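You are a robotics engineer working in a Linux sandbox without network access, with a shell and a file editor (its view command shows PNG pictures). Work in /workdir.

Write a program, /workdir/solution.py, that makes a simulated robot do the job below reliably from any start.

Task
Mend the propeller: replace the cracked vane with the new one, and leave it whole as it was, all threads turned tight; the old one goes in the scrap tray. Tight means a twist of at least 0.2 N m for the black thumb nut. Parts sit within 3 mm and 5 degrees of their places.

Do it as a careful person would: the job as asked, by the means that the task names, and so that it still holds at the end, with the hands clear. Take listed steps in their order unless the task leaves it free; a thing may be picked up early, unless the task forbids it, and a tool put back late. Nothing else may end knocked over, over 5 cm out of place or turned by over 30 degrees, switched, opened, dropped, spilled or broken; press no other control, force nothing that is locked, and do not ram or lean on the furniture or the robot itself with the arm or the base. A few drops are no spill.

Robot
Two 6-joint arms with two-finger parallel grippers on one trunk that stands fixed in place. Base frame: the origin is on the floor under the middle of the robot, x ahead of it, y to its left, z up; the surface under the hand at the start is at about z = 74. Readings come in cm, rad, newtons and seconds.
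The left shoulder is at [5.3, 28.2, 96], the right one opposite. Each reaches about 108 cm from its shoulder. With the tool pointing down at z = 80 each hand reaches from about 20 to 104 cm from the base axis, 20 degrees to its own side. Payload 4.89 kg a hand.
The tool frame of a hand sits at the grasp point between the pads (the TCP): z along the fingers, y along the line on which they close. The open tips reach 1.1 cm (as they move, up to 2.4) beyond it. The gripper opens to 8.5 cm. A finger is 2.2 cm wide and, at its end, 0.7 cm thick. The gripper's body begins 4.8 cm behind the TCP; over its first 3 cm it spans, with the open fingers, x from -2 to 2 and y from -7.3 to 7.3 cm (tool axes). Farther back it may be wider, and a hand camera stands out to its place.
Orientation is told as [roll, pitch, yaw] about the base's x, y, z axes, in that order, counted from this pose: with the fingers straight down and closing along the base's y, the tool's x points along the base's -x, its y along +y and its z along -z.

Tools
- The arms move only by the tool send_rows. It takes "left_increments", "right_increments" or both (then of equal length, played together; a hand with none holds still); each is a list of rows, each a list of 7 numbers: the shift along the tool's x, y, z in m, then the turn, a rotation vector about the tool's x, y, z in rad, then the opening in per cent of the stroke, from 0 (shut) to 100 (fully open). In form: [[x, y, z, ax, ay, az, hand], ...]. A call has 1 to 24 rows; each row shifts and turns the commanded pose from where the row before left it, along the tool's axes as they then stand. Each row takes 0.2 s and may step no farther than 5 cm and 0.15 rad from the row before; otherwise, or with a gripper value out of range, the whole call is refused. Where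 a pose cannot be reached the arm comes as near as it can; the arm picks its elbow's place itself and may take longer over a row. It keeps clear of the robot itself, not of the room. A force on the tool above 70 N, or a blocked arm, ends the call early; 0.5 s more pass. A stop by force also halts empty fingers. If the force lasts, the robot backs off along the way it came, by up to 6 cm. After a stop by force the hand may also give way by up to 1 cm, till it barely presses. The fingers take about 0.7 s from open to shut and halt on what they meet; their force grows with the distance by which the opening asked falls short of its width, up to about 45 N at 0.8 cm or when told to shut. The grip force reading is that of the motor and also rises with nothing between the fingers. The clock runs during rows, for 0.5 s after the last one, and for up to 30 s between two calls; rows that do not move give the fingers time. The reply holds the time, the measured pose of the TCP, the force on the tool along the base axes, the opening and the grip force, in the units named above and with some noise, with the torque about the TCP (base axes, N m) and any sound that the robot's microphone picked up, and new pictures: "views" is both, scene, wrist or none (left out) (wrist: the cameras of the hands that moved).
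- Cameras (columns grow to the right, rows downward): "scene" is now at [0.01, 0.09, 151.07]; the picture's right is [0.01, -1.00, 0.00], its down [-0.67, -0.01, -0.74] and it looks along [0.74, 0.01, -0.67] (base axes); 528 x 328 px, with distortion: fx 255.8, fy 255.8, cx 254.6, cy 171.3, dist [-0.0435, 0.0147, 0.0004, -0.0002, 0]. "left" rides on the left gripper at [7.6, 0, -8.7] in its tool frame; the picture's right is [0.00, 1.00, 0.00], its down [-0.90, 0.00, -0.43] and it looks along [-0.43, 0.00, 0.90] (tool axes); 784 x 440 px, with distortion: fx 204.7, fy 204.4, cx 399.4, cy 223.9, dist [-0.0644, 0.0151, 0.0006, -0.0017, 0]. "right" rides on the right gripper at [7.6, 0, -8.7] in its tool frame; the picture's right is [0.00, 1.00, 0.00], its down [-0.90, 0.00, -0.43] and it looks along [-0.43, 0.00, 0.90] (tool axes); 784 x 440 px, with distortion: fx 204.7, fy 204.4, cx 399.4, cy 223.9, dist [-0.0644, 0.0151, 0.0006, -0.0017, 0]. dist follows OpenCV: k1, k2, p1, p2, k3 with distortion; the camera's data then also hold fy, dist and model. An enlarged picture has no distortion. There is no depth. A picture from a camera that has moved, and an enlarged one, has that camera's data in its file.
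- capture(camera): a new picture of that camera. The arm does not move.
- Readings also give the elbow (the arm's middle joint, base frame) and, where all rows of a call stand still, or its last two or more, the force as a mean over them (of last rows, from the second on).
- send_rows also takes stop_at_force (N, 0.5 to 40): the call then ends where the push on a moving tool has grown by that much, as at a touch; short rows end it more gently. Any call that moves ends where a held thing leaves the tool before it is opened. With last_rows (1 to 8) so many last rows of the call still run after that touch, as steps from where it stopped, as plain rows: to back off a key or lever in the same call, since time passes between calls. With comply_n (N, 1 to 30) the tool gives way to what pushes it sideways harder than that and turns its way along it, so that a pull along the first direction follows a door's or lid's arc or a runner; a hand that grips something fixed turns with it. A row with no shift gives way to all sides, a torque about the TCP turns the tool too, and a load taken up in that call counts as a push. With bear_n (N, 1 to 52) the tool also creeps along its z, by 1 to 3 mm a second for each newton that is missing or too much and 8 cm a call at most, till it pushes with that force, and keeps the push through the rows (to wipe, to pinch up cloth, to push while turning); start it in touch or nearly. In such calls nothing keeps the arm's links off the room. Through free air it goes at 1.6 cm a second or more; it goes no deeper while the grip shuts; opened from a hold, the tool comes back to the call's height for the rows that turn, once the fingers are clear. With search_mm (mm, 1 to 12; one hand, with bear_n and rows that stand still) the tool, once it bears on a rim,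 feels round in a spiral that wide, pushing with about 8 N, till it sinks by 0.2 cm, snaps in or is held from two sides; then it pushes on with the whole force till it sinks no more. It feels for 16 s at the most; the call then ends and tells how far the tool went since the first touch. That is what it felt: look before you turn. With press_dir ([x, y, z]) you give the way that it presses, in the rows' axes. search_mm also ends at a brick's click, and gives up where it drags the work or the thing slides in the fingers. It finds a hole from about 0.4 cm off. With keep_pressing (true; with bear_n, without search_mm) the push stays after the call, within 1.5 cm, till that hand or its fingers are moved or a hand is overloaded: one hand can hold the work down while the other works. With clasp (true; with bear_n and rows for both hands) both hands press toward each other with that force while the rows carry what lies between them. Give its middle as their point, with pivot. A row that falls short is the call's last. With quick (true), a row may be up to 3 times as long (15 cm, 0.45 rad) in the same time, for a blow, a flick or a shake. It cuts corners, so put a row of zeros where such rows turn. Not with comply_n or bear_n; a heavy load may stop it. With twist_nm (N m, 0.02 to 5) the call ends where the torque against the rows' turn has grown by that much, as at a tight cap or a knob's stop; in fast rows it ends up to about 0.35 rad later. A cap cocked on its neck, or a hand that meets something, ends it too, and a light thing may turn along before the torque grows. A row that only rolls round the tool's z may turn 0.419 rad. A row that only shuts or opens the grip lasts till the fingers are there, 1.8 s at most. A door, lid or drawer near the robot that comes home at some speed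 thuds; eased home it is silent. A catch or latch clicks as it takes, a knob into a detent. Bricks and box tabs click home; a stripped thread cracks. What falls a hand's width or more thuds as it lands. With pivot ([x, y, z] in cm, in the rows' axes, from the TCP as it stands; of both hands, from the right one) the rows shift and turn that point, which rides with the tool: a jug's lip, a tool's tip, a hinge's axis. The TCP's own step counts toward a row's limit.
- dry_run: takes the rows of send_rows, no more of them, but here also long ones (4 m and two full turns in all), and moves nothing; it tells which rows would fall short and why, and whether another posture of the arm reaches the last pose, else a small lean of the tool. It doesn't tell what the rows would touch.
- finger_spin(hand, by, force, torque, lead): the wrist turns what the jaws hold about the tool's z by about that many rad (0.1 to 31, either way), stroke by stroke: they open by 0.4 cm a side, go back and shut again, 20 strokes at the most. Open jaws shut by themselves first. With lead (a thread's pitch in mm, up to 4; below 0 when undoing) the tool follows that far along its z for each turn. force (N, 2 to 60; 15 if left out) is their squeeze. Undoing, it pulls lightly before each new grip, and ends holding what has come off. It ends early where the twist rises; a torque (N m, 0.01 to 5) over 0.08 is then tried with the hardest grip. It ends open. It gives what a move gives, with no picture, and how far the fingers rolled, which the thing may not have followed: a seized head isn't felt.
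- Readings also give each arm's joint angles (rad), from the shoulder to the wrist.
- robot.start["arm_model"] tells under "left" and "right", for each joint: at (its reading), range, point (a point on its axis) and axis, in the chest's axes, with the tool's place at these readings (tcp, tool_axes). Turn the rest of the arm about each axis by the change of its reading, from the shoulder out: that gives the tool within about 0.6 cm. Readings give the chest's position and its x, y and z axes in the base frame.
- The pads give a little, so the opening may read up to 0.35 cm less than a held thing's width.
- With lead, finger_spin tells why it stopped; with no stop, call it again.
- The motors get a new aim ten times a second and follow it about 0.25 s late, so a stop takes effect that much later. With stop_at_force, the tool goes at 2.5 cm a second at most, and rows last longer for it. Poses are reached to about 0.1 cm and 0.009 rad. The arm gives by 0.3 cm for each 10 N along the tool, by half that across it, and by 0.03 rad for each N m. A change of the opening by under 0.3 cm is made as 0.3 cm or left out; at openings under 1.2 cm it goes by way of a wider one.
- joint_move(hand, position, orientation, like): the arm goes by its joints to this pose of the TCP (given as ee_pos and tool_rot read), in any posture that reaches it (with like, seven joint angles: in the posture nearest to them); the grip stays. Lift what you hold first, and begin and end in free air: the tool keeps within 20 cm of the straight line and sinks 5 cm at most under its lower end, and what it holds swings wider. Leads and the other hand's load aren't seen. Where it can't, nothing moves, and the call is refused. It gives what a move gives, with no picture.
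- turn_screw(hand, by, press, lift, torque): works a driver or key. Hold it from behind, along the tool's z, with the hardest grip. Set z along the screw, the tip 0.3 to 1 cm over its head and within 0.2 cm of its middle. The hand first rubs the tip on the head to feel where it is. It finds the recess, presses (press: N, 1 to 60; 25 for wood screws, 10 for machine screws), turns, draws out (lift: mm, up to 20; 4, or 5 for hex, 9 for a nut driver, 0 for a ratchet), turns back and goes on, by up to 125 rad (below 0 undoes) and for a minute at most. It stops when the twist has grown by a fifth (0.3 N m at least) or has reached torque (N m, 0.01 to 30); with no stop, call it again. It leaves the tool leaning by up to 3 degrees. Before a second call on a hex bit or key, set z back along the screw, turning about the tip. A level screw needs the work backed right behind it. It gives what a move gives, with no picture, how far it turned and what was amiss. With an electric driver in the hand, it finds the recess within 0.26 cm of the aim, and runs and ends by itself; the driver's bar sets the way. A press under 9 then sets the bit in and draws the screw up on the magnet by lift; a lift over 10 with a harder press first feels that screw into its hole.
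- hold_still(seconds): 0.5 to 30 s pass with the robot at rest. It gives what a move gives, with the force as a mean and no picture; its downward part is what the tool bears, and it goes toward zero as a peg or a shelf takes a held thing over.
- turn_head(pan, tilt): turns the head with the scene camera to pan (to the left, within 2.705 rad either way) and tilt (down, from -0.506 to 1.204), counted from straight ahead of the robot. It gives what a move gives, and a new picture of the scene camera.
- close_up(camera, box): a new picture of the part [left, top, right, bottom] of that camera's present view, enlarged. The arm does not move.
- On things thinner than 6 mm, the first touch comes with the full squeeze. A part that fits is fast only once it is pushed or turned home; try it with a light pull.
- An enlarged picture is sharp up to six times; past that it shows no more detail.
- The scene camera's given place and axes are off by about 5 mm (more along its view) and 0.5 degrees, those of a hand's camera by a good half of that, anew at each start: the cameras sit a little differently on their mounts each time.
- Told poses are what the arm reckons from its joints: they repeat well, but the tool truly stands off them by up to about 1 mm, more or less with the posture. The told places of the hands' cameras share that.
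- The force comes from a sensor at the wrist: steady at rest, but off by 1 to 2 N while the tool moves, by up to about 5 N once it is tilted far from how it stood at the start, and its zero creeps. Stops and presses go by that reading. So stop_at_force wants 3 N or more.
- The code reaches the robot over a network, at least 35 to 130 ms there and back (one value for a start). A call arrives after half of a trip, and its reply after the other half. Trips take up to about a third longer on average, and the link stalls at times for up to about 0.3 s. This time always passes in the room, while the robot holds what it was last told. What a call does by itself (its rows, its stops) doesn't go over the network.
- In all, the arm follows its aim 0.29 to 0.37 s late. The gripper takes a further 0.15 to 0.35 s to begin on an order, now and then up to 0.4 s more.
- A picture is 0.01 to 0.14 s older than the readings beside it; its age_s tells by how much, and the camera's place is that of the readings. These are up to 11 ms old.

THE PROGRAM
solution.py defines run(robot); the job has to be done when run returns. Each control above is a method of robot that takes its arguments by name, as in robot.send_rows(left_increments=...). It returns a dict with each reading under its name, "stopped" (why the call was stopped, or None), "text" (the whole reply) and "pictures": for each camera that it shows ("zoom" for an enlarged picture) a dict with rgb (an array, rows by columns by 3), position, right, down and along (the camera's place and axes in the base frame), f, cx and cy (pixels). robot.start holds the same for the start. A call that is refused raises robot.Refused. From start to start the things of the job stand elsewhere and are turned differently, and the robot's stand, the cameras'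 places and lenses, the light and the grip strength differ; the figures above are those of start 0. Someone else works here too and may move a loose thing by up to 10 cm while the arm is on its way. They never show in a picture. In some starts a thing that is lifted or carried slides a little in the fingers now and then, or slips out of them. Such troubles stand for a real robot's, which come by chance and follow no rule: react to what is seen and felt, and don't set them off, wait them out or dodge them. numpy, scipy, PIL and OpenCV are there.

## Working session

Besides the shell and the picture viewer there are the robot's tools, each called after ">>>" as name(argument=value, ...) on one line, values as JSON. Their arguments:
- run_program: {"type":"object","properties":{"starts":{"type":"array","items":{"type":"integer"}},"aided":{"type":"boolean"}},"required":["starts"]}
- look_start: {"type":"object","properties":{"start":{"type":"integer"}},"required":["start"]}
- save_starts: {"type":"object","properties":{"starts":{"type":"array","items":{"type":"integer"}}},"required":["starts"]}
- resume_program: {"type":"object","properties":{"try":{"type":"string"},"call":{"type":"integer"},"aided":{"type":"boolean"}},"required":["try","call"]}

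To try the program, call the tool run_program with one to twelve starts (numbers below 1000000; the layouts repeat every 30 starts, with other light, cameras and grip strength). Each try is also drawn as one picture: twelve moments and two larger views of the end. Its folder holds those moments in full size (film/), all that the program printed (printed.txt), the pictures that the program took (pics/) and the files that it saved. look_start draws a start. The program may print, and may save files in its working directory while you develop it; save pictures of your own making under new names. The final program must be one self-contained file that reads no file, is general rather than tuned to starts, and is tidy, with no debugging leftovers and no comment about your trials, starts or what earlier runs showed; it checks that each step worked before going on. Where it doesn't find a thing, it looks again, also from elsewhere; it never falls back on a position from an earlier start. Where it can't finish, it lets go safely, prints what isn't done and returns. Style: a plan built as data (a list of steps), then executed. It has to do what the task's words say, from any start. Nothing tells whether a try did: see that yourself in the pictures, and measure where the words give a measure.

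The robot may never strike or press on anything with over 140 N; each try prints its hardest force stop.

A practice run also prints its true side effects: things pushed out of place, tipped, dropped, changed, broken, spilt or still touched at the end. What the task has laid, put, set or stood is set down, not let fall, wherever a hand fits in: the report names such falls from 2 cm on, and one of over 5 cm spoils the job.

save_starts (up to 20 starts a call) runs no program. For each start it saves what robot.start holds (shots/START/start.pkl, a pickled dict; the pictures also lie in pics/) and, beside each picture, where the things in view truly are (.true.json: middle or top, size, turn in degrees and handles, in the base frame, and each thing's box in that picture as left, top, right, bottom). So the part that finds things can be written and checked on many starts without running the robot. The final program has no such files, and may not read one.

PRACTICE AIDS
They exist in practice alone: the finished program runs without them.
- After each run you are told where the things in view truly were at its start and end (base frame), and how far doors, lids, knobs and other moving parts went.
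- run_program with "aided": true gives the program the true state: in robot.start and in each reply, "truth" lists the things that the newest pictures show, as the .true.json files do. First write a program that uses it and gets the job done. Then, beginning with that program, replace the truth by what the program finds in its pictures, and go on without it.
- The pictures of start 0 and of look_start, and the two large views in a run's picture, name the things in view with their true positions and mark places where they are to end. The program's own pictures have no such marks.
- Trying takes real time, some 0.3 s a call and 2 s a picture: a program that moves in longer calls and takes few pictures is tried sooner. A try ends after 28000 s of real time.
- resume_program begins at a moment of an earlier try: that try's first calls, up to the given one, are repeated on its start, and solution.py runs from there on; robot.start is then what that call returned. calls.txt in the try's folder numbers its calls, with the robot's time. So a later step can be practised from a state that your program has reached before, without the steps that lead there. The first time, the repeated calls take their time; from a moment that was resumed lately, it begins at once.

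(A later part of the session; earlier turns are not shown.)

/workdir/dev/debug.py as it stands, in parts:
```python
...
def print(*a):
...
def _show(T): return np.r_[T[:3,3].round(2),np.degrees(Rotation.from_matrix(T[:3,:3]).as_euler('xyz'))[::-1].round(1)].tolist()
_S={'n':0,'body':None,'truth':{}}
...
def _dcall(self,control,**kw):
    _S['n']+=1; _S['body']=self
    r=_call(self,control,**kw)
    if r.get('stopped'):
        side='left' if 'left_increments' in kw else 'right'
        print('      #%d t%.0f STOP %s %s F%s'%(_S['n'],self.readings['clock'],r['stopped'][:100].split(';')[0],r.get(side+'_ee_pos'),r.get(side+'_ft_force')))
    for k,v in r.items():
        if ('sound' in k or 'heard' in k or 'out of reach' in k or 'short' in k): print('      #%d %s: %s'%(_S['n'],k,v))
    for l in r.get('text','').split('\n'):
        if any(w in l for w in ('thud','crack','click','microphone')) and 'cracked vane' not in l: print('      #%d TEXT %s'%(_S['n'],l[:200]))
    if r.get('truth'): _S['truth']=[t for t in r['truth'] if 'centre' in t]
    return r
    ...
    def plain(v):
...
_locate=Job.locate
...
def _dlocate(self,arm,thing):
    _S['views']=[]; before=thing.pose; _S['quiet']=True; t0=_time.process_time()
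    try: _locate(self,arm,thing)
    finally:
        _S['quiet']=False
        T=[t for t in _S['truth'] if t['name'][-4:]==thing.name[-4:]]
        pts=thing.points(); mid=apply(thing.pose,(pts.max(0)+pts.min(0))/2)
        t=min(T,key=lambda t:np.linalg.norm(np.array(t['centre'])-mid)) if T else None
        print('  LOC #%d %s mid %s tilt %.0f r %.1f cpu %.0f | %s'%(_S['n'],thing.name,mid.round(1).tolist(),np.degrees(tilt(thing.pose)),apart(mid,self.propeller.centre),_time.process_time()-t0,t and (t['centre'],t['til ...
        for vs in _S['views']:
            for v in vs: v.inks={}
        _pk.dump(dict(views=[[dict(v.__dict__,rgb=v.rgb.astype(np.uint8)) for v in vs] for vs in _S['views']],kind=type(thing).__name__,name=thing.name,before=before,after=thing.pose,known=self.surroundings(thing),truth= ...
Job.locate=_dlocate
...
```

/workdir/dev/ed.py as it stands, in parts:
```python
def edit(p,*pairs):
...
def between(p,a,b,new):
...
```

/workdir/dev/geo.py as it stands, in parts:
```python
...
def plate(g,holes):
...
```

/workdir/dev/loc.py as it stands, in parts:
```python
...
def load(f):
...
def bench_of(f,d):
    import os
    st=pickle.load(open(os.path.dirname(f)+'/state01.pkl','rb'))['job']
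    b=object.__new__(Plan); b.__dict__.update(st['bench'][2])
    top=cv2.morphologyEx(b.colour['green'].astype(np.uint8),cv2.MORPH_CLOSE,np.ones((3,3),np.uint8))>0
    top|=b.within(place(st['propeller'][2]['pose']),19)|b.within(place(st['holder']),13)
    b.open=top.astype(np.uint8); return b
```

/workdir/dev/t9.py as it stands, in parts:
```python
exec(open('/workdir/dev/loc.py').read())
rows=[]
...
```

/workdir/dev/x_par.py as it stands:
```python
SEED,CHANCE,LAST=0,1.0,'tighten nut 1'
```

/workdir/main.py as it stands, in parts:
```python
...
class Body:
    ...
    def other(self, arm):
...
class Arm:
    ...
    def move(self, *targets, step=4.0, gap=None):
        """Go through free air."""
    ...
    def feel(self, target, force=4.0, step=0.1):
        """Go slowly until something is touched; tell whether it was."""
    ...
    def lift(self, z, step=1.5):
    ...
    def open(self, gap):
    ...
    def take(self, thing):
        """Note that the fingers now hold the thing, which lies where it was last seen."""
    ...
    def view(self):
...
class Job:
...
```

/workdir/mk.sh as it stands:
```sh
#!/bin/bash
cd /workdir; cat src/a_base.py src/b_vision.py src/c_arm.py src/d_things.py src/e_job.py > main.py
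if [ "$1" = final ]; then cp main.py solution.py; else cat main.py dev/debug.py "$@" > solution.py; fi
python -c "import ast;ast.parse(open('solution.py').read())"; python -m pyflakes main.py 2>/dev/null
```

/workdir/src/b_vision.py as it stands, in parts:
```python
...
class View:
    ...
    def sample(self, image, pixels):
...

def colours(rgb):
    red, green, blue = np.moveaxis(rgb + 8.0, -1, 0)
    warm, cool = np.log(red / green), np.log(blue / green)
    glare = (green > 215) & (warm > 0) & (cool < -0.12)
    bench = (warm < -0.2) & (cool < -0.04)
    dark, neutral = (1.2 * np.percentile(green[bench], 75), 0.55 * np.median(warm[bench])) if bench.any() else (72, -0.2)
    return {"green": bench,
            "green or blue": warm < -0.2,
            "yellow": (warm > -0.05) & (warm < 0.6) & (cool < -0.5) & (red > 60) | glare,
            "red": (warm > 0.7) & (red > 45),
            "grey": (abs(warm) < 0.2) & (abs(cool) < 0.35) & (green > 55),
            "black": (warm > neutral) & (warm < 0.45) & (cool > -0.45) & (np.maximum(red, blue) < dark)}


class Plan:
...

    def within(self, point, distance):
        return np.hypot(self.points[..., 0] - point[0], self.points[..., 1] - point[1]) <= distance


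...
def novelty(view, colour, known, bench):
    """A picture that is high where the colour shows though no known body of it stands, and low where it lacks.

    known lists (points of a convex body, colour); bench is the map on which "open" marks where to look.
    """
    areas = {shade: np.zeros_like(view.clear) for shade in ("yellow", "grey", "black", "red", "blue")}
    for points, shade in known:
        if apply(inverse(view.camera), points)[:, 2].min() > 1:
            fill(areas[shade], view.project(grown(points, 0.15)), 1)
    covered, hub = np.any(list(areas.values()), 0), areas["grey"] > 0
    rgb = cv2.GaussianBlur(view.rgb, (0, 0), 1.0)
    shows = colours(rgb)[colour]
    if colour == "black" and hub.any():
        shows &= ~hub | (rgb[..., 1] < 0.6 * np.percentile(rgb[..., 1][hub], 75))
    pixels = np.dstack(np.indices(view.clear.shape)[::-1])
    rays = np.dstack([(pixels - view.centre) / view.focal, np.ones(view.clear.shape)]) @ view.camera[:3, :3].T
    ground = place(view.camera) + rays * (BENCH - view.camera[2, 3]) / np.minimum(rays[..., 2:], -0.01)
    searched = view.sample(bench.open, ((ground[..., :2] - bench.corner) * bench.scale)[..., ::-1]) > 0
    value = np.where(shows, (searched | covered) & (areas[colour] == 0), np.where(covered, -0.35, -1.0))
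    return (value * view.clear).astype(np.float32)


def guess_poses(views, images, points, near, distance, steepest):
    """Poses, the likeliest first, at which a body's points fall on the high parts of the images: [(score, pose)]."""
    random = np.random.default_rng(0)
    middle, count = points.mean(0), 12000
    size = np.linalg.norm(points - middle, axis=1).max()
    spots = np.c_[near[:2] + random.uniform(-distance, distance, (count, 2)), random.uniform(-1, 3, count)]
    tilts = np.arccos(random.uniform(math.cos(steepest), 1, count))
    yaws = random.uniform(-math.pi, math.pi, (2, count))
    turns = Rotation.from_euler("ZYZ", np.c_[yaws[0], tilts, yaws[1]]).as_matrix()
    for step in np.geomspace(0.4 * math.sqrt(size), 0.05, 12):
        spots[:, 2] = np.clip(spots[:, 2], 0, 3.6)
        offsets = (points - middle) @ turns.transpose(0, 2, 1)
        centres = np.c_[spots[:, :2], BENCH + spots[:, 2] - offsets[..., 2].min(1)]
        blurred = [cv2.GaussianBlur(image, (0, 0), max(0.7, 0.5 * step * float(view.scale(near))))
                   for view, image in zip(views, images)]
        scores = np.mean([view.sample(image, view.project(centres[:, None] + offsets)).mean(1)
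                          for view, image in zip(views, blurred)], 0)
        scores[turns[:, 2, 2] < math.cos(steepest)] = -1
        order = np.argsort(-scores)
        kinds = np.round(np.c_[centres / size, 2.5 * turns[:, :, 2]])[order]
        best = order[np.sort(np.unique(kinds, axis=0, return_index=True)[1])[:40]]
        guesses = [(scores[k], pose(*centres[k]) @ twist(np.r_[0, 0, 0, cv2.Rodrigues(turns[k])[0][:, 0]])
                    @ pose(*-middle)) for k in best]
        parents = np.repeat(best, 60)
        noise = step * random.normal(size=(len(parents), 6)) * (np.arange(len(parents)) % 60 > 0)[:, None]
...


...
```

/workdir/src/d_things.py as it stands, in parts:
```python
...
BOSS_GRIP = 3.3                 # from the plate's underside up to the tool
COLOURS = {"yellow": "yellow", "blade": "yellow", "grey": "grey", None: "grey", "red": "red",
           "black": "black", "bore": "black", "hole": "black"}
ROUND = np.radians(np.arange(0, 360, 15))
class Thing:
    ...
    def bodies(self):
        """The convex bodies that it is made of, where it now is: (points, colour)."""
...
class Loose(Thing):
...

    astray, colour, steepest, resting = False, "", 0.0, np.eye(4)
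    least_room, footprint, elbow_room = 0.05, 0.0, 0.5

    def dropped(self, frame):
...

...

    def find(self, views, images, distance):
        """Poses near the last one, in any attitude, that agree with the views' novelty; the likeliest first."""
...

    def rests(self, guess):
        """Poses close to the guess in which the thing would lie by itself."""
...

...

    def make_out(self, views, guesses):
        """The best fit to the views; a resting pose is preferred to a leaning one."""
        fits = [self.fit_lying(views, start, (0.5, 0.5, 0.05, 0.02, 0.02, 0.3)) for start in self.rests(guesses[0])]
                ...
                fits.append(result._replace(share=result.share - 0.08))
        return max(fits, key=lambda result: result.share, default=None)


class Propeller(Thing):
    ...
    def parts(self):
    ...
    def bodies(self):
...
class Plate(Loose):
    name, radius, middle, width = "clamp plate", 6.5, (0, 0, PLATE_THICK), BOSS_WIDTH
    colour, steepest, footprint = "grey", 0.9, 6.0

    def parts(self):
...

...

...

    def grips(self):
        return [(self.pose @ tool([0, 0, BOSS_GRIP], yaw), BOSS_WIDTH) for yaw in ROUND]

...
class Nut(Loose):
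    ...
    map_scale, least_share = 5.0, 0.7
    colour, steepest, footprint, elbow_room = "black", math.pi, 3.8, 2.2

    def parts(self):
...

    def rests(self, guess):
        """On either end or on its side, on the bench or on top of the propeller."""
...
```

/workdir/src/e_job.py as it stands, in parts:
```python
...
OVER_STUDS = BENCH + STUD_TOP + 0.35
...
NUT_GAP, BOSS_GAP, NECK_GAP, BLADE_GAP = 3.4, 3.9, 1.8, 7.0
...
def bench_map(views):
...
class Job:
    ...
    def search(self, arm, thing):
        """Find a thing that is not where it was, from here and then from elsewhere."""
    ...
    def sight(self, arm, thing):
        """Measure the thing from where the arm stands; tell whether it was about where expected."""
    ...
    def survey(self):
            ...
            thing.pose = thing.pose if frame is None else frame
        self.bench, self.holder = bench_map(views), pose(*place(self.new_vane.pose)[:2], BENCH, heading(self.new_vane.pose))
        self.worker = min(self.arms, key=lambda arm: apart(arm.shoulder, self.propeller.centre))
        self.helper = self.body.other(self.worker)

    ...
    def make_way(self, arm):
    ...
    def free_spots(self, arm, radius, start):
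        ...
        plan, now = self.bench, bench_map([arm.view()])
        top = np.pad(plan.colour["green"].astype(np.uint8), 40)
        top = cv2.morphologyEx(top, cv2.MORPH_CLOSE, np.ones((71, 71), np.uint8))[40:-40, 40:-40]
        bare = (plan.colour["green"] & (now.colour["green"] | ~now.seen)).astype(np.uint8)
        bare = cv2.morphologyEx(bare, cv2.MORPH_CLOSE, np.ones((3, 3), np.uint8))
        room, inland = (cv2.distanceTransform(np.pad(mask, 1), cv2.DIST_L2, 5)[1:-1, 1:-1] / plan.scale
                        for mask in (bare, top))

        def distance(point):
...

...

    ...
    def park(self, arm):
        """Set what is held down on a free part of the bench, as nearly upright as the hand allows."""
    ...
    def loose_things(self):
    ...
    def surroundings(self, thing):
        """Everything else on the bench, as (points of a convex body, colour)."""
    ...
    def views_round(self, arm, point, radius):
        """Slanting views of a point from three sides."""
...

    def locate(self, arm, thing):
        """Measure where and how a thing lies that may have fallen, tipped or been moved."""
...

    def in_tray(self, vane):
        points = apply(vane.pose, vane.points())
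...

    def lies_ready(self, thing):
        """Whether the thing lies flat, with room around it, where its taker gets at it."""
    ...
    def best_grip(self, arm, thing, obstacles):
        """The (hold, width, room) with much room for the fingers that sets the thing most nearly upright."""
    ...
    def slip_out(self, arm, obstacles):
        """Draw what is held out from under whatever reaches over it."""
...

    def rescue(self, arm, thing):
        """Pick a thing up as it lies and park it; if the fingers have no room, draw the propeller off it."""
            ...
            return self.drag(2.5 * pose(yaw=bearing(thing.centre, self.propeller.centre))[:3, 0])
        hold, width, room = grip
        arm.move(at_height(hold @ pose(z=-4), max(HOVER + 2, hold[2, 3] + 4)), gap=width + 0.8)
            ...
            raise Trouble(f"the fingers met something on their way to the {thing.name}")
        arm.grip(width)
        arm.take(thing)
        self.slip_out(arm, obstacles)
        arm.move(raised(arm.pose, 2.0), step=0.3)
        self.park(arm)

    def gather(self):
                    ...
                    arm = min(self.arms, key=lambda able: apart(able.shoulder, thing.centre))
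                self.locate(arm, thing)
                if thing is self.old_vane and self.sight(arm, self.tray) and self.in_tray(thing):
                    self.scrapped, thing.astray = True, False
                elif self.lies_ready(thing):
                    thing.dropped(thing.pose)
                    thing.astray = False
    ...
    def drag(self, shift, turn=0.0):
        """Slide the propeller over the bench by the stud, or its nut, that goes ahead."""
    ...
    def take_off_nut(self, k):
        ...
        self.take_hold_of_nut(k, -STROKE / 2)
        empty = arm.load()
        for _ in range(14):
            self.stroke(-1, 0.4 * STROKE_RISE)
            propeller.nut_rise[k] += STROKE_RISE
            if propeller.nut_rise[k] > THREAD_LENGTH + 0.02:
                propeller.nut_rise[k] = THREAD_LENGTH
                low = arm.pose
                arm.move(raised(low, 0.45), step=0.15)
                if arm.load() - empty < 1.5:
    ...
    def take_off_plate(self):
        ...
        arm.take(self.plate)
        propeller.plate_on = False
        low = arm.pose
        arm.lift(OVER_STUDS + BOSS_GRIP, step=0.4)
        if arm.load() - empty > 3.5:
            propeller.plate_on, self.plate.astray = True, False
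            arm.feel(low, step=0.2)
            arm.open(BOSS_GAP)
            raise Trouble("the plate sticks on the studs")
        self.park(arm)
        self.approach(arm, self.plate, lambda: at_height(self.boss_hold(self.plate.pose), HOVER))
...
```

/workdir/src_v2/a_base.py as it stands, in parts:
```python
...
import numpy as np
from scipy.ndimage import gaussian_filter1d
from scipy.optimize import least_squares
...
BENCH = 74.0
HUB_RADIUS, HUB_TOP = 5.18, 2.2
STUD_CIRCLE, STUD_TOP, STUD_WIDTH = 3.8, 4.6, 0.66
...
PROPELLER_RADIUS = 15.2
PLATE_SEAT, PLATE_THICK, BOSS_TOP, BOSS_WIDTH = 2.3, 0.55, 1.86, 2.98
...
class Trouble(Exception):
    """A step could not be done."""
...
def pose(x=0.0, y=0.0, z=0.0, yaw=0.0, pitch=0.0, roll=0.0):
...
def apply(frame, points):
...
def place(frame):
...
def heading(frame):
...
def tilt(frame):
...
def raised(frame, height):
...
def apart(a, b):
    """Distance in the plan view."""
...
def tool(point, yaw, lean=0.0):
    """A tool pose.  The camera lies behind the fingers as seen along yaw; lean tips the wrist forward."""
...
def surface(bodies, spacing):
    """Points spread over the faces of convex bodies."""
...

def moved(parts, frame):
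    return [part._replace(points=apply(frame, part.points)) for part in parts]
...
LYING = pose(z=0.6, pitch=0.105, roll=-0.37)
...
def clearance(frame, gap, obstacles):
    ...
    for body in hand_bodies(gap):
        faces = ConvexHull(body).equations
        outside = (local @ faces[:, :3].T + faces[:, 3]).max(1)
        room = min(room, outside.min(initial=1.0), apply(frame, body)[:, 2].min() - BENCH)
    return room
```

```bash
cd /workdir; cat > /tmp/e.py <<'E'
exec(open('dev/ed.py').read())
edit('b_vision.py',
('''    def within(self, point, distance):
''','''    def at(self, name, points):
        """Whether a grid of points falls on the named colour."""
        cells = ((points[..., :2] - self.corner) * self.scale).clip(-1e4, 1e4).astype(np.float32)
        return cv2.remap(self.colour[name].astype(np.uint8), cells[..., 1], cells[..., 0], cv2.INTER_NEAREST) > 0

    def within(self, point, distance):
'''),
('''    searched = view.sample(bench.open, ((ground[..., :2] - bench.corner) * bench.scale)[..., ::-1]) > 0
    value = np.where(shows, (searched | covered) & (areas[colour] == 0), np.where(covered, -0.35, -1.0))
''','''    fresh = (bench.at("open", ground) | covered) & (areas[colour] == 0)
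    value = np.where(shows, fresh, np.where(covered, -0.3, -1.0))
'''),
('''def guess_poses(views, images, points, near, distance, steepest):
    """Poses, the likeliest first, at which a body's points fall on the high parts of the images: [(score, pose)]."""
''','''def guess_poses(views, images, points, near, distance, steepest, hub):
    """Poses outside the hub at which a body's points fall on the high parts of the images: [(score, pose)]."""
'''),
('''        scores[turns[:, 2, 2] < math.cos(steepest)] = -1
        order = np.argsort(-scores)
        kinds = np.round(np.c_[centres / size, 2.5 * turns[:, :, 2]])[order]
        best = order[np.sort(np.unique(kinds, axis=0, return_index=True)[1])[:40]]
''','''        buried = (np.hypot(*(centres - hub)[:, :2].T) < HUB_RADIUS + 0.5) & (centres[:, 2] < hub[2])
        scores[buried | (turns[:, 2, 2] < math.cos(steepest))] = -1
        order = np.argsort(-scores)
        kinds = np.round(np.c_[centres / size, 2.5 * turns[:, :, 2], turns[:, :2, 0]])[order]
        best = order[np.sort(np.unique(kinds, axis=0, return_index=True)[1])[:600]]
        rivals = np.tril(np.linalg.norm(centres[best, None] - centres[best], axis=2) < 2.5, -1).sum(1)
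        best = best[rivals < 10][:50]
'''))
between('d_things.py','    def find(self, views, images','    def rests(self, guess):','''    def find(self, views, images, distance, hub):
        """The best fit near the last place, in any attitude, to what is new in the views; None if nothing is."""
        points = surface([part.points for part in self.parts() if COLOURS[part.ink] == self.colour], self.radius / 7)
        guesses = guess_poses(views, images, points, self.centre, distance, self.steepest, hub)
        guesses, fits = [frame for score, frame in guesses if score > 0.02], []
        for _ in range(4):
            if guesses and all(result.share < 0.85 for result in fits):
                close = [apart(apply(frame, self.middle), apply(guesses[0], self.middle)) < 2.5 for frame in guesses]
                fits += self.fits_near(views, list(itertools.compress(guesses, close)))
                guesses = [frame for frame, used in zip(guesses, close) if not used]
        return max((result for result in fits if result.share > 0.3), key=lambda result: result.share, default=None)

''')
edit('d_things.py',
('''    def make_out(self, views, guesses):
        """The best fit to the views; a resting pose is preferred to a leaning one."""''',
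'''    def fits_near(self, views, guesses):
        """Fits that start from the guesses; a resting pose is preferred to a leaning one."""'''),
('''        return max(fits, key=lambda result: result.share, default=None)
''','''        return fits
'''),
('''    least_room, footprint, elbow_room = 0.05, 0.0, 0.5
''','''    least_room, footprint, elbow_room, heaviest = 0.05, 0.0, 0.5, 1.5
'''),
('''    colour, steepest, footprint = "grey", 0.9, 6.0
''','''    colour, steepest, footprint, heaviest = "grey", 0.9, 6.0, 3.5
'''))
between('e_job.py','    def locate(self, arm, thing):','    def in_tray(','''    def make_out(self, arm, thing, radius, distance):
        """Look at the thing's last place from three sides; tell how much of its outline was found near there."""
        views = self.views_round(arm, thing.centre, radius)
        if apart(thing.centre, self.propeller.centre) < PROPELLER_RADIUS + radius:
            self.sight(arm, self.propeller)
        images = [novelty(view, thing.colour, self.surroundings(thing), self.bench) for view in views]
        result = thing.find(views, images, distance, self.propeller.centre)
        if result is None:
            return 0.0
        thing.pose = result.pose
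        return result.share

    def locate(self, arm, thing):
        """Measure where and how a thing lies that may have fallen, tipped or been moved; tell whether it is plain."""
        self.make_way(arm)
        if not self.make_out(arm, thing, 14, 12):
            self.search(arm, thing)
        share = self.make_out(arm, thing, thing.radius + 1.5, 2.5)
        if not share:
            self.search(arm, thing)
            share = self.make_out(arm, thing, thing.radius + 1.5, 2.5)
        if not share:
            raise Trouble(f"how the {thing.name} lies could not be made out")
        return share > thing.plain_share

''')
between('e_job.py','    def rescue(self, arm, thing):','        hold, width, room = grip','''    def uncover(self, thing):
        """Slide the propeller a little way off a thing that lies against it or partly under it."""
        propeller, options = self.propeller, []
        body = surface([points for points, _ in propeller.bodies()], 0.5)
        others = [thing, self.tray] + [other for other in self.loose_things() if not other.astray]
        others = cKDTree(surface([points for other in others for points, _ in other.bodies()], 0.4))
        least = min(others.query(body)[0].min(), 0.4) - 0.15
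        for length, yaw in itertools.product((0.0, 1.8, 2.6, 3.4), ROUND):
            shift = length * pose(yaw=yaw)[:3, 0]
            if length == 0 or apart(place(propeller.pose) + shift, place(self.home)) < 4.5 and all(
                    others.query(body + share * shift)[0].min() > least for share in (0.3, 0.6, 1.0)):
                room = np.hypot(*(body + shift - thing.centre)[:, :2].T).min()
                options.append((min(room, thing.footprint) - 0.15 * length, shift))
        shift = max(options, key=lambda option: option[0])[1]
        if not shift.any():
            raise Trouble(f"the {thing.name} cannot be gripped where it lies")
        propeller.dragged = True
        self.drag(shift)

    def rescue(self, arm, thing):
        """Pick a thing up as it lies and park it."""
        obstacles = self.obstacles(thing)
        grip = self.best_grip(arm, thing, obstacles)
        if grip is None:
            return self.uncover(thing)
''')
edit('e_job.py',
('''        arm.grip(width)
        arm.take(thing)
        self.slip_out(arm, obstacles)
        arm.move(raised(arm.pose, 2.0), step=0.3)
        self.park(arm)
''','''        empty = arm.load()
        arm.grip(width)
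        arm.take(thing)
        self.slip_out(arm, obstacles)
        self.try_weight(arm, empty, 0.6)
        arm.move(raised(arm.pose, 1.5), step=0.3)
        self.park(arm)
'''),
('''    def uncover(self, thing):''','''    def try_weight(self, arm, empty, height):
        """Lift what is held; put it back and let go if more than its own weight comes with it."""
        thing, low = arm.cargo, arm.pose
        arm.move(raised(low, height), step=0.3)
        if arm.load() - empty > thing.heaviest:
            arm.feel(low, step=0.2)
            arm.open(arm.gap + 0.9)
            raise Trouble(f"the {thing.name} does not come free")

    def uncover(self, thing):'''),
('''                self.locate(arm, thing)
                if thing is self.old_vane and self.sight(arm, self.tray) and self.in_tray(thing):
                    self.scrapped, thing.astray = True, False
                elif self.lies_ready(thing):
''','''                plain = self.locate(arm, thing)
                if thing is self.old_vane and self.in_tray(thing):
                    self.scrapped, thing.astray = True, False
                elif not plain:
                    self.uncover(thing)
                elif self.lies_ready(thing):
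'''),
('''        self.bench, self.holder = bench_map(views), pose(*place(self.new_vane.pose)[:2], BENCH, heading(self.new_vane.pose))
''','''        self.holder = pose(*place(self.new_vane.pose)[:2], BENCH, heading(self.new_vane.pose))
        self.bench = bench = bench_map(views)
        bench.colour["open"] = (closed(bench.colour["green"], 3) | bench.within(self.new_vane.centre, 11)
                                | bench.within(self.propeller.centre, PROPELLER_RADIUS + 4))
'''),
('''        top = np.pad(plan.colour["green"].astype(np.uint8), 40)
        top = cv2.morphologyEx(top, cv2.MORPH_CLOSE, np.ones((71, 71), np.uint8))[40:-40, 40:-40]
        bare = (plan.colour["green"] & (now.colour["green"] | ~now.seen)).astype(np.uint8)
        bare = cv2.morphologyEx(bare, cv2.MORPH_CLOSE, np.ones((3, 3), np.uint8))
        room, inland = (cv2.distanceTransform(np.pad(mask, 1), cv2.DIST_L2, 5)[1:-1, 1:-1] / plan.scale
                        for mask in (bare, top))
''','''        bare = closed(plan.colour["green"] & (now.colour["green"] | ~now.seen), 3)
        room, inland = (distance_transform_edt(np.pad(mask, 1))[1:-1, 1:-1] / plan.scale
                        for mask in (bare, closed(plan.colour["green"], 71)))
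'''),
('''        propeller.plate_on = False
        low = arm.pose
        arm.lift(OVER_STUDS + BOSS_GRIP, step=0.4)
        if arm.load() - empty > 3.5:
            propeller.plate_on, self.plate.astray = True, False
            arm.feel(low, step=0.2)
            arm.open(BOSS_GAP)
            raise Trouble("the plate sticks on the studs")
''','''        propeller.plate_on = False
        self.try_weight(arm, empty, OVER_STUDS + BOSS_GRIP - arm.pose[2, 3])
'''))
edit('b_vision.py',('''def colours(rgb):''','''def closed(mask, size):
    """The mask with its gaps of less than size cells filled."""
    padded = np.pad(mask.astype(np.uint8), size)
    return cv2.morphologyEx(padded, cv2.MORPH_CLOSE, np.ones((size, size), np.uint8))[size:-size, size:-size] > 0


def colours(rgb):'''))
edit('a_base.py',('import gaussian_filter1d','import distance_transform_edt, gaussian_filter1d'))
edit('d_things.py',('''heaviest = 0.05, 0.0, 0.5, 1.5
''','''heaviest, plain_share = 0.05, 0.0, 0.5, 1.5, 0.45
'''),('''    colour, steepest, footprint, elbow_room = "black", math.pi, 3.8, 2.2
''','''    colour, steepest, footprint, elbow_room, plain_share = "black", math.pi, 3.8, 2.2, 0.6
'''))
E
python /tmp/e.py; ./mk.sh
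python - <<'E'
s=open('/workdir/dev/loc.py').read()
s=s.replace("b.open=top.astype(np.uint8); return b","b.colour['open']=top; b.hub=place(st['propeller'][2]['pose'])+[0,0,2.2]; return b")
open('/workdir/dev/loc.py','w').write(s)
E
cat > dev/t10.py <<'E'
exec(open('/workdir/dev/loc.py').read())
for f in sys.argv[1:]:
    d=load(f); th=d['thing']; b=bench_of(f,d); t0=time.time()
    T=[t for t in d['truth'] if t['name'][-4:]==th.name[-4:]]
    known=d['known']; hubp=[p for p,c in known if c=='grey' and len(p)==80 and np.ptp(p[:,0])>10 and np.ptp(p[:,2])>2][0].mean(0); hubp[2]=76.2
    def report(r):
        if r is None: return 'none'
        P=r.pose; pts=th.points(); m=apply(P,(pts.max(0)+pts.min(0))/2); t=min(T,key=lambda t:np.linalg.norm(t['centre']-m)) if T else dict(centre=m*0,tilt=0)
        return '%.2f %s t%.0f (true t%.0f) e%.2f'%(r.share,m.round(1).tolist(),np.degrees(tilt(P)),t['tilt'],np.linalg.norm(t['centre']-m))
    out=f[9:-4]
    for k,V in enumerate(d['views'][:2]):
        if k: th.pose=d['after']
        out+=' | R%d '%k+report(th.find(V,[novelty(v,th.colour,known,b) for v in V],2.5 if k else 12,hubp))
    print(out,'%.0fs'%(time.time()-t0),flush=True)
E
R=runs/025_start; (python dev/t10.py ${R}11/loc{086,138}.pkl ${R}12/loc{085,100}.pkl ${R}14/loc114.pkl ${R}16/loc{085,112,190,217,232}.pkl > /tmp/a.txt &  python dev/t10.py ${R}18/loc{085,166,220,235}.pkl ${R}19/loc{086,101}.pkl ${R}20/loc{085,139}.pkl ${R}21/loc085.pkl > /tmp/b.txt; wait); cat /tmp/a.txt /tmp/b.txt
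```

```text
start11/loc086 | R0 0.89 [83.4, 6.7, 78.0] t0 (true t0) e0.10 | R1 0.98 [83.4, 6.7, 78.1] t0 (true t0) e0.11 6s
start11/loc138 | R0 0.99 [71.6, -16.2, 75.1] t74 (true t73) e0.06 | R1 none 4s
start12/loc085 | R0 0.83 [80.8, 3.4, 78.1] t1 (true t0) e0.12 | R1 0.48 [95.4, 7.6, 75.2] t91 (true t90) e0.14 12s
start12/loc100 | R0 0.45 [95.4, 7.6, 75.2] t91 (true t90) e0.11 | R1 0.38 [83.8, 9.7, 77.5] t90 (true t0) e0.88 11s
start14/loc114 | R0 0.97 [93.5, 30.4, 75.2] t0 (true t0) e0.12 | R1 1.00 [93.5, 30.4, 75.2] t0 (true t0) e0.13 6s
start16/loc085 | R0 0.73 [90.2, 13.1, 75.2] t1 (true t0) e0.10 | R1 0.97 [90.2, 13.2, 75.2] t1 (true t0) e0.10 12s
start16/loc112 | R0 0.99 [92.0, 25.9, 75.1] t73 (true t73) e0.08 | R1 0.99 [92.0, 25.9, 75.2] t72 (true t73) e0.11 6s
start16/loc190 | R0 0.97 [76.4, 13.8, 75.2] t1 (true t0) e0.10 | R1 0.99 [76.4, 13.8, 75.2] t0 (true t0) e0.11 6s
start16/loc217 | R0 0.99 [69.0, 21.5, 75.2] t0 (true t0) e0.10 | R1 none 5s
start16/loc232 | R0 0.98 [69.0, 21.4, 75.1] t1 (true t0) e0.02 | R1 1.00 [69.0, 21.5, 75.2] t0 (true t0) e0.12 5s
start18/loc085 | R0 0.99 [94.6, 6.9, 75.2] t89 (true t90) e0.03 | R1 1.00 [94.6, 7.0, 75.2] t90 (true t90) e0.07 6s
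start18/loc166 | R0 0.99 [77.8, -0.6, 78.6] t0 (true t0) e0.06 | R1 1.00 [77.8, -0.7, 78.7] t0 (true t0) e0.08 6s
start18/loc220 | R0 0.99 [70.5, -19.2, 75.1] t74 (true t73) e0.06 | R1 none 4s
start18/loc235 | R0 0.87 [70.6, -19.2, 75.1] t73 (true t73) e0.14 | R1 0.99 [70.5, -19.2, 75.2] t73 (true t73) e0.09 6s
start19/loc086 | R0 0.40 [74.9, 10.7, 77.5] t90 (true t0) e0.73 | R1 0.40 [75.2, 10.9, 77.4] t75 (true t0) e0.83 12s
start19/loc101 | R0 0.87 [75.3, 10.2, 78.0] t1 (true t0) e0.07 | R1 0.40 [75.2, 10.7, 77.5] t1 (true t0) e0.66 8s
start20/loc085 | R0 0.99 [83.6, 1.4, 78.6] t0 (true t0) e0.03 | R1 0.99 [83.6, 1.4, 78.6] t0 (true t0) e0.05 6s
start20/loc139 | R0 0.86 [91.5, 19.7, 75.1] t72 (true t73) e0.08 | R1 1.00 [91.5, 19.7, 75.2] t73 (true t73) e0.09 6s
start21/loc085 | R0 0.83 [84.8, -27.9, 75.1] t179 (true t180) e0.11 | R1 0.97 [84.8, -27.8, 75.1] t180 (true t180) e0.13 8s
```

```bash
cd /workdir; cat > /tmp/e.py <<'E'
exec(open('dev/ed.py').read())
edit('a_base.py',('''def moved(parts, frame):''','''def half_spaces(body):
    return np.unique(ConvexHull(body, qhull_options="QJ").equations.round(3), axis=0)


def outside(points, faces):
    """About how far the points lie outside a convex body, given as half spaces; negative inside it."""
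    return (points @ faces[:, :3].T + faces[:, 3]).max(-1)


def buried(points, solids):
    """Whether much of a body, given as points along the last axis but one, would lie inside the solids."""
    core = 0.6 * points + 0.4 * points.mean(-2, keepdims=True)
    return np.any([outside(core, faces) < 0 for faces in solids], 0).mean(-1) > 0.2


def moved(parts, frame):'''),
('''        faces = ConvexHull(body).equations
        outside = (local @ faces[:, :3].T + faces[:, 3]).max(1)
        room = min(room, outside.min(initial=1.0), apply(frame, body)[:, 2].min() - BENCH)
''','''        room = min(room, outside(local, half_spaces(body)).min(initial=1.0), apply(frame, body)[:, 2].min() - BENCH)
'''))
edit('b_vision.py',
('''steepest, hub):
    """Poses outside the hub at''','''steepest, solids):
    """Poses outside the solids at'''),
('''        buried = (np.hypot(*(centres - hub)[:, :2].T) < HUB_RADIUS + 0.5) & (centres[:, 2] < hub[2])
        scores[buried | (turns[:, 2, 2] < math.cos(steepest))] = -1
''','''        scores[turns[:, 2, 2] < math.cos(steepest)] = -1
'''),
('''[1])[:600]]
''','''[1])[:900]]
        best = best[~buried((centres[best, None] + offsets[best])[:, ::len(points) // 10], solids)]
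'''),
('''    fresh = (bench.at("open", ground) | covered) & (areas[colour] == 0)
''','''    fresh = np.where(areas[colour], 0.0 if colour == "black" else 0.3, bench.at("open", ground) | covered)
'''))
edit('d_things.py',
('''    def find(self, views, images, distance, hub):''','''    def find(self, views, known, bench, distance):'''),
('''        guesses = guess_poses(views, images, points, self.centre, distance, self.steepest, hub)
''','''        images = [novelty(view, self.colour, known, bench) for view in views]
        solids = [half_spaces(body) for body, _ in known if apart(body.mean(0), self.centre) < distance + 12]
        solids.append(np.array([[0, 0, 1, 0.2 - BENCH]]))
        guesses = guess_poses(views, images, points, self.centre, distance, self.steepest, solids)
'''),
('''                fits += self.fits_near(views, list(itertools.compress(guesses, close)))
''','''                fits += [result for result in self.fits_near(views, list(itertools.compress(guesses, close)))
                         if not buried(apply(result.pose, points), solids)]
'''),
('''    def grips(self):
        return [(self.pose @ tool([0, 0, BOSS_GRIP]''','''    def rests(self, guess):
        """Level on the bench, on the hub or on the tops of the studs."""
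        return [pose(*place(guess)[:2], BENCH + level) for level in (0, PLATE_SEAT + 0.07, STUD_TOP)]

    def grips(self):
        return [(self.pose @ tool([0, 0, BOSS_GRIP]'''),
('''    def grips(self):
        """By the neck''','''    def rests(self, guess):
        return [pose(*place(guess)[:2], BENCH, heading(guess)) @ LYING]

    def grips(self):
        """By the neck'''))
edit('e_job.py',('''        images = [novelty(view, thing.colour, self.surroundings(thing), self.bench) for view in views]
        result = thing.find(views, images, distance, self.propeller.centre)
''','''        result = thing.find(views, self.surroundings(thing), self.bench, distance)
'''))
s=open('dev/t10.py').read()
s=s.replace("th.find(V,[novelty(v,th.colour,known,b) for v in V],2.5 if k else 12,hubp)","th.find(V,known,b,2.5 if k else 12)")
s=s.replace("; hubp=[p for p,c in known if c=='grey' and len(p)==80 and np.ptp(p[:,0])>10 and np.ptp(p[:,2])>2][0].mean(0); hubp[2]=76.2","")
open('dev/t10.py','w').write(s)
E
python /tmp/e.py; ./mk.sh
R=runs/025_start; (python dev/t10.py ${R}11/loc{086,138}.pkl ${R}12/loc{085,100}.pkl ${R}14/loc086.pkl ${R}16/loc{085,190,217}.pkl > /tmp/a.txt &  python dev/t10.py ${R}18/loc{085,166,220}.pkl ${R}19/loc{086,101}.pkl ${R}20/loc{085,139}.pkl ${R}21/loc085.pkl > /tmp/b.txt; wait); cat /tmp/a.txt /tmp/b.txt
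```

```text
start11/loc086 | R0 0.88 [83.4, 6.7, 78.0] t0 (true t0) e0.10 | R1 0.98 [83.4, 6.7, 78.1] t0 (true t0) e0.11 6s
start11/loc138 | R0 0.99 [71.6, -16.2, 75.1] t74 (true t73) e0.06 | R1 none 4s
start12/loc085 | R0 0.47 [95.3, 7.6, 75.2] t91 (true t90) e0.17 | R1 0.48 [95.4, 7.6, 75.2] t91 (true t90) e0.14 10s
start12/loc100 | R0 0.45 [95.4, 7.6, 75.2] t91 (true t90) e0.11 | R1 none 12s
start14/loc086 | R0 0.90 [83.9, 11.4, 78.7] t1 (true t0) e0.09 | R1 1.00 [83.8, 11.4, 78.7] t0 (true t0) e0.08 6s
start16/loc085 | R0 0.73 [90.2, 13.1, 75.2] t0 (true t0) e0.09 | R1 0.97 [90.2, 13.2, 75.2] t1 (true t0) e0.10 12s
start16/loc190 | R0 0.98 [76.4, 13.8, 75.2] t0 (true t0) e0.10 | R1 0.99 [76.4, 13.8, 75.2] t0 (true t0) e0.11 6s
start16/loc217 | R0 0.98 [69.1, 21.5, 75.2] t0 (true t0) e0.10 | R1 none 6s
start18/loc085 | R0 0.98 [94.6, 6.9, 75.2] t89 (true t90) e0.02 | R1 1.00 [94.6, 7.0, 75.2] t90 (true t90) e0.07 6s
start18/loc166 | R0 0.97 [77.8, -0.7, 78.6] t0 (true t0) e0.06 | R1 1.00 [77.8, -0.7, 78.7] t0 (true t0) e0.08 6s
start18/loc220 | R0 0.99 [70.5, -19.2, 75.1] t74 (true t73) e0.06 | R1 none 4s
start19/loc086 | R0 none | R1 none 12s
start19/loc101 | R0 none | R1 none 11s
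start20/loc085 | R0 0.98 [83.6, 1.4, 78.6] t1 (true t0) e0.03 | R1 0.99 [83.6, 1.4, 78.6] t0 (true t0) e0.05 6s
start20/loc139 | R0 0.86 [91.5, 19.7, 75.1] t72 (true t73) e0.08 | R1 1.00 [91.5, 19.7, 75.2] t73 (true t73) e0.09 6s
start21/loc085 | R0 0.84 [84.8, -27.9, 75.1] t179 (true t180) e0.11 | R1 0.97 [84.8, -27.8, 75.1] t180 (true t180) e0.13 10s
```

```bash
cd /workdir; python - <<'E'
s=open('dev/debug.py').read()
s=s.replace("""    try: _locate(self,arm,thing)
""","""    plain=None
    try: plain=_locate(self,arm,thing); return plain
""").replace("""tilt %.0f r %.1f cpu %.0f | %s'%(_S['n'],thing.name,""","""tilt %.0f r %.1f cpu %.0f | %s'%(_S['n'],thing.name+' '+str(plain),""")
s=s.replace("truth=_S['truth']),open(","truth=_S['truth'],open=self.bench.colour['open']),open(")
s=s.replace("""    _S['n']+=1; _S['body']=self
""","""    _S['n']+=1; _S['body']=self
    if self.readings['clock']>globals().get('LIMIT',1e9): raise SystemExit('time guard')
""")
s+='''
_mo=Job.make_out
def _dmo(self,arm,thing,radius,distance):
    r=_mo(self,arm,thing,radius,distance); print('    make_out %.2f %s'%(r,_show(thing.pose))); return r
Job.make_out=_dmo
_drag=Job.drag
def _ddrag(self,shift,turn=0.0):
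    print('  DRAG',np.round(shift,1).tolist(),round(turn,2)); return _drag(self,shift,turn)
Job.drag=_ddrag
'''
open('dev/debug.py','w').write(s)
E
echo "SEED,CHANCE,LAST,LIMIT=0,1.0,'tighten nut 1',2400" > dev/x_par.py; ./mk.sh dev/x_par.py dev/inject.py
```

```text
(no output)
```

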